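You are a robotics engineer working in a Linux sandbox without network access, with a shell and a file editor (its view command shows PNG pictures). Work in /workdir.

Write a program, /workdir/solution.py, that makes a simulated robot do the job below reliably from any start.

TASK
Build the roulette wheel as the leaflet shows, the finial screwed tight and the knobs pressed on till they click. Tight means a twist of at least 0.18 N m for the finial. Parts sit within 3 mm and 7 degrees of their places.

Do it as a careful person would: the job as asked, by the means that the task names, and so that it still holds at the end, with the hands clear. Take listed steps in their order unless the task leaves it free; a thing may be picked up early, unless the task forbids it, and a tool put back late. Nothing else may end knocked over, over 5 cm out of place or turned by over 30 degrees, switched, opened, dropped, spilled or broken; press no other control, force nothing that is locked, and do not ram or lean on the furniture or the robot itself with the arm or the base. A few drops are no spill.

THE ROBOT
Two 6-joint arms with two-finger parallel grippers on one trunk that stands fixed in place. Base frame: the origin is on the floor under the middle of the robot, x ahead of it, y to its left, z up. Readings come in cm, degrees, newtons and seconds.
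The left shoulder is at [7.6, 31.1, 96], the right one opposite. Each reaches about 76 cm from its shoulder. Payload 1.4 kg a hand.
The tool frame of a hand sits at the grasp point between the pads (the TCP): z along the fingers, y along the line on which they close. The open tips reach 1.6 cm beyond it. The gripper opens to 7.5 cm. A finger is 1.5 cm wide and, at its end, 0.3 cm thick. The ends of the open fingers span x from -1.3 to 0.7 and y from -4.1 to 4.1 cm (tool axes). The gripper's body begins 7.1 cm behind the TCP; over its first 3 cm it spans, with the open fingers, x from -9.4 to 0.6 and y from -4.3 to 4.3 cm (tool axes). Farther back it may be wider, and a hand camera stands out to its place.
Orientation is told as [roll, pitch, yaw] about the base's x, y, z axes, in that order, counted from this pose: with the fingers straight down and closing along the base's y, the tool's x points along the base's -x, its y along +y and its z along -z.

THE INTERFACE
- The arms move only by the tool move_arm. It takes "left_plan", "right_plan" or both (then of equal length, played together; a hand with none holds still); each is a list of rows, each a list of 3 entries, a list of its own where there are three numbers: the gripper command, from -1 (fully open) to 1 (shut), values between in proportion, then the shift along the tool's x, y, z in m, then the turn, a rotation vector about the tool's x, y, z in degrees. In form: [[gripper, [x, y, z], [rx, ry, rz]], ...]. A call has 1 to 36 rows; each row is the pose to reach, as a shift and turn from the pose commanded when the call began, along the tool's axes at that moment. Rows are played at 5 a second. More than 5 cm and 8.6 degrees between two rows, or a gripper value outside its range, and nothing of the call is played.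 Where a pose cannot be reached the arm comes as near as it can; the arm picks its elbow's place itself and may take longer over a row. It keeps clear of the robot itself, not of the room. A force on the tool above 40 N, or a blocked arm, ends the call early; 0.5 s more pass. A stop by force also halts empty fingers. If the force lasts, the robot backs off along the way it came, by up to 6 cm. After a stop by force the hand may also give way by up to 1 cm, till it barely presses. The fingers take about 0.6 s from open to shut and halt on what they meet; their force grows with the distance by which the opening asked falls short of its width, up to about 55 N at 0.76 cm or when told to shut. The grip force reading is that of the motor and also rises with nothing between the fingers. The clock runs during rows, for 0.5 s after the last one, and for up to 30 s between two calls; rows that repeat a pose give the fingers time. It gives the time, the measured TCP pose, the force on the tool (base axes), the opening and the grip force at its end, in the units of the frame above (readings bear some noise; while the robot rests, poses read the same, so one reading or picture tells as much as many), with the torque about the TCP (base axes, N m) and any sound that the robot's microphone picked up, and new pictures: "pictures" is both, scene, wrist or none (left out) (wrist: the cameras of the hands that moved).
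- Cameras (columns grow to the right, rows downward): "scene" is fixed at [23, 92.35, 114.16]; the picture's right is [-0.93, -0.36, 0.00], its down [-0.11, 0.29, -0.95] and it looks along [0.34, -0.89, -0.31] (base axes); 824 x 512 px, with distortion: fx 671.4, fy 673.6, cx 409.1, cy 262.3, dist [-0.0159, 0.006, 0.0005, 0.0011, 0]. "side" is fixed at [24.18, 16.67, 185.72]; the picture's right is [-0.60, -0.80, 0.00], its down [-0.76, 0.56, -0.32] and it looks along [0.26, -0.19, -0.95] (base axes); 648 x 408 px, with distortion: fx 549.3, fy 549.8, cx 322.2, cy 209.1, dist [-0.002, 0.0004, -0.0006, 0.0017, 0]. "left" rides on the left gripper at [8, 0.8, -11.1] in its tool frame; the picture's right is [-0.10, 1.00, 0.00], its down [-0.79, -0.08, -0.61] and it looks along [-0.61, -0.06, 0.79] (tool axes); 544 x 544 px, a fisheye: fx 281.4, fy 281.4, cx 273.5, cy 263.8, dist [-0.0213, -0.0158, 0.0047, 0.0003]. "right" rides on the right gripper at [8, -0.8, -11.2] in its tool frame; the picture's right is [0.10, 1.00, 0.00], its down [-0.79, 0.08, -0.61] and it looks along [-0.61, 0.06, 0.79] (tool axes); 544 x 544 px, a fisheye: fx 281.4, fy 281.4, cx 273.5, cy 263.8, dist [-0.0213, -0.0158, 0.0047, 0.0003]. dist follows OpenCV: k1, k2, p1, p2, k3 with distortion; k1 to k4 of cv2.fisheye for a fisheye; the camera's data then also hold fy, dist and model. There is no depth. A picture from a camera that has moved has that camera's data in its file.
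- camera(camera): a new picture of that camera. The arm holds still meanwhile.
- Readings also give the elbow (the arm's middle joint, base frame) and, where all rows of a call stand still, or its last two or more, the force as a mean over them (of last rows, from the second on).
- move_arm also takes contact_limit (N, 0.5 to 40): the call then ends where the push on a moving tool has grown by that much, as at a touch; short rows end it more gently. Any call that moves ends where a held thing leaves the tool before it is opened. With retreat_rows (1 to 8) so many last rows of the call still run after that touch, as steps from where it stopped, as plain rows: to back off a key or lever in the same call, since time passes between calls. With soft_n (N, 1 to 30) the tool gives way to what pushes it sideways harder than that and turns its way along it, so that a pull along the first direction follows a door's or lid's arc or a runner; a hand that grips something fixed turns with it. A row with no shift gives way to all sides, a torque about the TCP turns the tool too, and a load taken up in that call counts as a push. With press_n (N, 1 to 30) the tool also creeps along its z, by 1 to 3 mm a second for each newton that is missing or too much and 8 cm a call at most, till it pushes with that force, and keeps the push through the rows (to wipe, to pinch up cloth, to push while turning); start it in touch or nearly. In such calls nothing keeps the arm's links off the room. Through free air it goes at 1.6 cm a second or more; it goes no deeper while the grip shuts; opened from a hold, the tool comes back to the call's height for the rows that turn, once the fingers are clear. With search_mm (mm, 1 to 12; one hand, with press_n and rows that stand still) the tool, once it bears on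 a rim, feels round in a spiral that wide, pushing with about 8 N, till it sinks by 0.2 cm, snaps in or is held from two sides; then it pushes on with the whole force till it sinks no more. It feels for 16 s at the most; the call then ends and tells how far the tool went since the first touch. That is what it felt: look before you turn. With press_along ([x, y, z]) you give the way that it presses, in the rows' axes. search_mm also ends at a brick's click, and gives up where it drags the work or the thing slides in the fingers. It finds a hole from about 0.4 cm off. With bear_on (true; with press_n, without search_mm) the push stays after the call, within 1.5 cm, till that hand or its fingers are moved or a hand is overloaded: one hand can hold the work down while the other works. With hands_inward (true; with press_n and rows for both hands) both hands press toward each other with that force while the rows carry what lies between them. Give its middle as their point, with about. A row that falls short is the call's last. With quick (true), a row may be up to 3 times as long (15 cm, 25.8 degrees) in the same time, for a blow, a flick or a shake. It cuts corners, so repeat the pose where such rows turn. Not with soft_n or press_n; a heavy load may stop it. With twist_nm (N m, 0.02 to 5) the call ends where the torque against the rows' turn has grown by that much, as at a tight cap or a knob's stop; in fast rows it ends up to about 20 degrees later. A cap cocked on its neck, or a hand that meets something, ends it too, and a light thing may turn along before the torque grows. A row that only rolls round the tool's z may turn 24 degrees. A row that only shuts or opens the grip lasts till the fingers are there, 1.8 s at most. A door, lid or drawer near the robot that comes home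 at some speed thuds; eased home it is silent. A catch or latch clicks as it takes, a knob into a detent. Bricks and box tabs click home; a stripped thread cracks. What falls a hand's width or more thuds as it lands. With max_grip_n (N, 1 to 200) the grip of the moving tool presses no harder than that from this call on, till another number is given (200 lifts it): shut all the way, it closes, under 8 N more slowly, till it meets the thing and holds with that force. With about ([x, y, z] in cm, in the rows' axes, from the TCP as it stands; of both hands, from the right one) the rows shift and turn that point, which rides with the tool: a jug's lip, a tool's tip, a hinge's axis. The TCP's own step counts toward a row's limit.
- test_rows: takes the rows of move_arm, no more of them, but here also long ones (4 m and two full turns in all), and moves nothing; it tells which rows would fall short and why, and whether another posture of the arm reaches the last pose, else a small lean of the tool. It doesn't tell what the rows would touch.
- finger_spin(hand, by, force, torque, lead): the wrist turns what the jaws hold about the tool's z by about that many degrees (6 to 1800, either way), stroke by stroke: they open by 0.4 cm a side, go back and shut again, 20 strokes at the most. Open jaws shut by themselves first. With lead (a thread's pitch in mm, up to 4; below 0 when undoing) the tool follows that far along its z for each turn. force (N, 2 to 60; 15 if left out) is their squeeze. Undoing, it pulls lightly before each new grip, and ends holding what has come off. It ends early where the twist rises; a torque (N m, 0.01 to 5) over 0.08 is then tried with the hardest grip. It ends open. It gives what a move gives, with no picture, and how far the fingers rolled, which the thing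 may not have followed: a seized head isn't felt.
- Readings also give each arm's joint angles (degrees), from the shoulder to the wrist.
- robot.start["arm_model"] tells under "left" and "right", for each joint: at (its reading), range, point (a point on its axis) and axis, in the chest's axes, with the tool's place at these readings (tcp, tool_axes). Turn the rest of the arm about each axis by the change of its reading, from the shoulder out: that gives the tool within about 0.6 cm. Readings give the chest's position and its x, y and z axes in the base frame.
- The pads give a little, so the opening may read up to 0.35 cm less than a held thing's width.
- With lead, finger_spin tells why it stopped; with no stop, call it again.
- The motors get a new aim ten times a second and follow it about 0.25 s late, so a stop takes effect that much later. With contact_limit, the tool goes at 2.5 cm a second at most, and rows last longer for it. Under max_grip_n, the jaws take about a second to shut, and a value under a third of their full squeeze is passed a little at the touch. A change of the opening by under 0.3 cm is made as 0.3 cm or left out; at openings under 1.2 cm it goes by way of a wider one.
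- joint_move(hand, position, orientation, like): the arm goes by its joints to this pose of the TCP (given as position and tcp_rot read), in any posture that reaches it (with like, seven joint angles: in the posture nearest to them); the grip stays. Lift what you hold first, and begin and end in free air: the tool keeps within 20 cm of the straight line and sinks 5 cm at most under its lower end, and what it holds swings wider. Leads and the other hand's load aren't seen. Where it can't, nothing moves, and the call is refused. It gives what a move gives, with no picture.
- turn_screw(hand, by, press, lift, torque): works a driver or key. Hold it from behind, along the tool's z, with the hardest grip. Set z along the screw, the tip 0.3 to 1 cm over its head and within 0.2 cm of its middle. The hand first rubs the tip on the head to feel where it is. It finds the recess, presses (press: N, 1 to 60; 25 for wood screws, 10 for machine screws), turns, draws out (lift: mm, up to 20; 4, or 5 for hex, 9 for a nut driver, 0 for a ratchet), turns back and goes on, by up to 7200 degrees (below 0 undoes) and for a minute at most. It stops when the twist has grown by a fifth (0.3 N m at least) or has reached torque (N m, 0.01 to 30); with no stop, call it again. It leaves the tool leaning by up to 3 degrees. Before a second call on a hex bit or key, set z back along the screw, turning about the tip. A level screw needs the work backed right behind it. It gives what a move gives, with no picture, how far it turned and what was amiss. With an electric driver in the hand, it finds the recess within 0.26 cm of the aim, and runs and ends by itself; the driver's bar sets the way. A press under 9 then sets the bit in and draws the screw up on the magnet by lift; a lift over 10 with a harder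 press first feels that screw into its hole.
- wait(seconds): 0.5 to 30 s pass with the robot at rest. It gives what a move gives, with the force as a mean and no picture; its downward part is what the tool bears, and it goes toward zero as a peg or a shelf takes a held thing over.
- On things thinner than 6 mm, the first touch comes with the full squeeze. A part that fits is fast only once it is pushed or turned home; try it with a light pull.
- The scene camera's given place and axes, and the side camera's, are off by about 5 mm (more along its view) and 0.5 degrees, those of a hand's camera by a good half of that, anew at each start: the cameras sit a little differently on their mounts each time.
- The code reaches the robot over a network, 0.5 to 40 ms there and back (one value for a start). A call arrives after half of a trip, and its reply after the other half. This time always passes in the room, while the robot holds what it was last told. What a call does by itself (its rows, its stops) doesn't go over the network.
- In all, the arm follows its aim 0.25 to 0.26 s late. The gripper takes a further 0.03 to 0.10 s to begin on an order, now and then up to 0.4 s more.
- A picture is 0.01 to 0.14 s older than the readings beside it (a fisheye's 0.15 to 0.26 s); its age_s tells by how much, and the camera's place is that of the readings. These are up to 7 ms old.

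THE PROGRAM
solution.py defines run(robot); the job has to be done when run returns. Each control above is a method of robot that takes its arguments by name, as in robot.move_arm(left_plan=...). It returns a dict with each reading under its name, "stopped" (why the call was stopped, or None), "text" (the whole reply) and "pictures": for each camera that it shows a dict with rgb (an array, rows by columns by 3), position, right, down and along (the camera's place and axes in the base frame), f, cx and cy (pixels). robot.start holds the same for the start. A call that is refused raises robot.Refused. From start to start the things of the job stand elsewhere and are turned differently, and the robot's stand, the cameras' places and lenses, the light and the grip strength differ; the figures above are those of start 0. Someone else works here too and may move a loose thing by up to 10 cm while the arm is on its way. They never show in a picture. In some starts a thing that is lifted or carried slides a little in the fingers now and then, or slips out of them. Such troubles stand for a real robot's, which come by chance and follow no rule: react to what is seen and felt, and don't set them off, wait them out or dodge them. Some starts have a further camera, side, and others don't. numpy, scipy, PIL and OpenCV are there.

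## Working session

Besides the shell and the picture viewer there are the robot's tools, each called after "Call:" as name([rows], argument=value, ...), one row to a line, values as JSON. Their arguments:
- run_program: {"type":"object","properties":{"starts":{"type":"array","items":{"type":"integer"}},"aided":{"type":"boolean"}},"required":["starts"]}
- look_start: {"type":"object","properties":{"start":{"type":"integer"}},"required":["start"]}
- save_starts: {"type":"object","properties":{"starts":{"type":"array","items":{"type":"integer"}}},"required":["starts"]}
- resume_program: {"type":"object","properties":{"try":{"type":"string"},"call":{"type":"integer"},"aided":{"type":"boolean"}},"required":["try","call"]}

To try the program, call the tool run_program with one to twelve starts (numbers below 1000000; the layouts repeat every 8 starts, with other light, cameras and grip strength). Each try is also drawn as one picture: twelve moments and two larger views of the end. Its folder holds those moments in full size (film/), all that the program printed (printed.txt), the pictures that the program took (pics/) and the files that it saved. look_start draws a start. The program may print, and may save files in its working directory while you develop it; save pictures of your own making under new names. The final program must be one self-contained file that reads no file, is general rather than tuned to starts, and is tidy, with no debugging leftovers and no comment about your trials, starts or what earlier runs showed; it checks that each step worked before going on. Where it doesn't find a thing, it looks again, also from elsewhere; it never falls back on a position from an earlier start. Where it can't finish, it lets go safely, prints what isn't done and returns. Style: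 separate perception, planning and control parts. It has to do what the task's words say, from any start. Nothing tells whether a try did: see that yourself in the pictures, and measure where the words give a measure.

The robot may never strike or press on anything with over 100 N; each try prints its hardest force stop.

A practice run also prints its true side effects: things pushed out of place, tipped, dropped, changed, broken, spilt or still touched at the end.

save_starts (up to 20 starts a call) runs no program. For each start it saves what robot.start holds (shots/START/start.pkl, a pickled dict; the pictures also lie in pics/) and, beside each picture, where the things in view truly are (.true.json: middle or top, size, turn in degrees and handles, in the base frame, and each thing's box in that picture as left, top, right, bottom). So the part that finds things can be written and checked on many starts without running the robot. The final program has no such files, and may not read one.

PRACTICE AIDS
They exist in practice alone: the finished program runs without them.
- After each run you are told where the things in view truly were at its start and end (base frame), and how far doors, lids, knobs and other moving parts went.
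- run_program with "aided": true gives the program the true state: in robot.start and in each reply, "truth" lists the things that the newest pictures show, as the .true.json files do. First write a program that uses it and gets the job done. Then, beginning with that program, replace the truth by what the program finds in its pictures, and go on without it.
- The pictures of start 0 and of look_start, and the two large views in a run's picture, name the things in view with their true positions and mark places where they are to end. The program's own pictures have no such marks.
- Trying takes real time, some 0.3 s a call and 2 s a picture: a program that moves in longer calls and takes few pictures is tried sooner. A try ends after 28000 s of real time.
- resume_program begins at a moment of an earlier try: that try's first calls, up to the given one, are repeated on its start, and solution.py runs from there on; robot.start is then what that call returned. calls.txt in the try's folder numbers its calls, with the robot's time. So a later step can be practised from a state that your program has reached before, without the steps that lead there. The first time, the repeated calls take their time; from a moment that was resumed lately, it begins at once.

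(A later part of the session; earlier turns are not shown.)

View /workdir/m1.png

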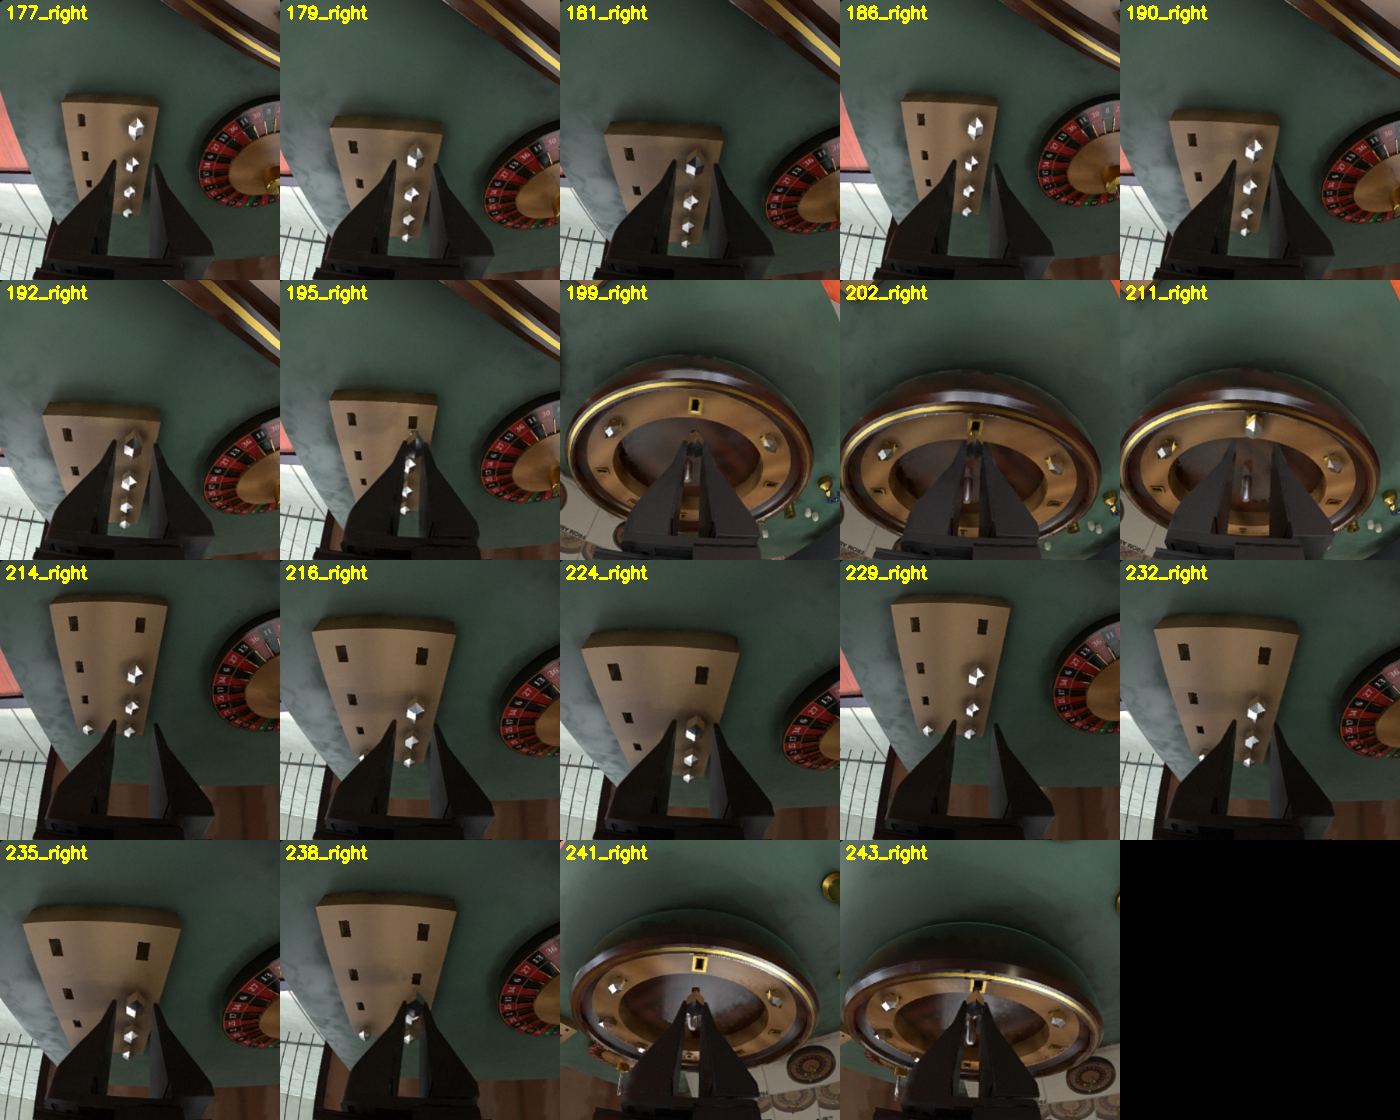

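View /workdir/m2.png

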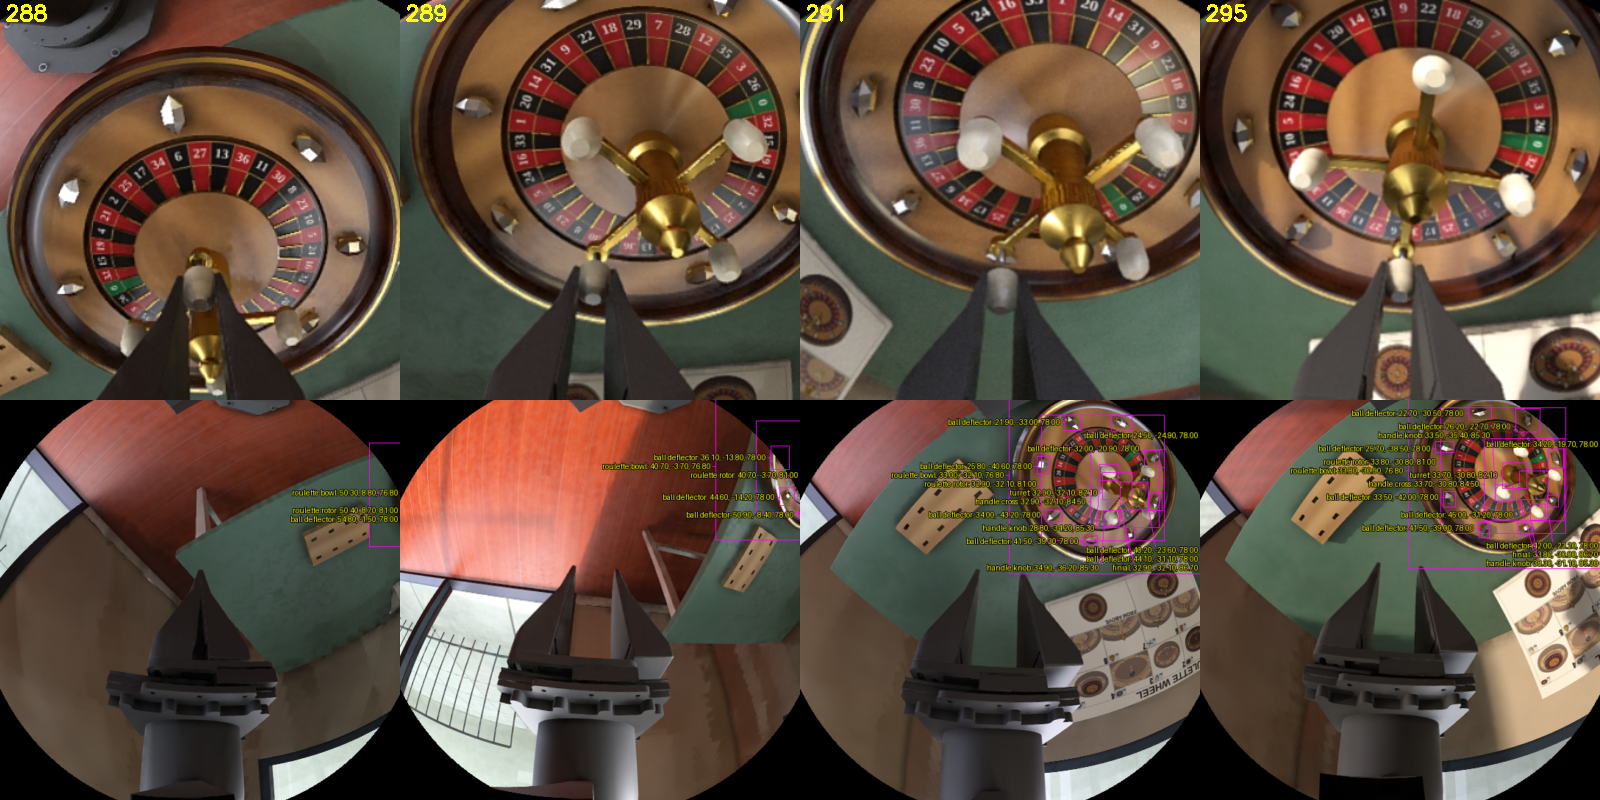

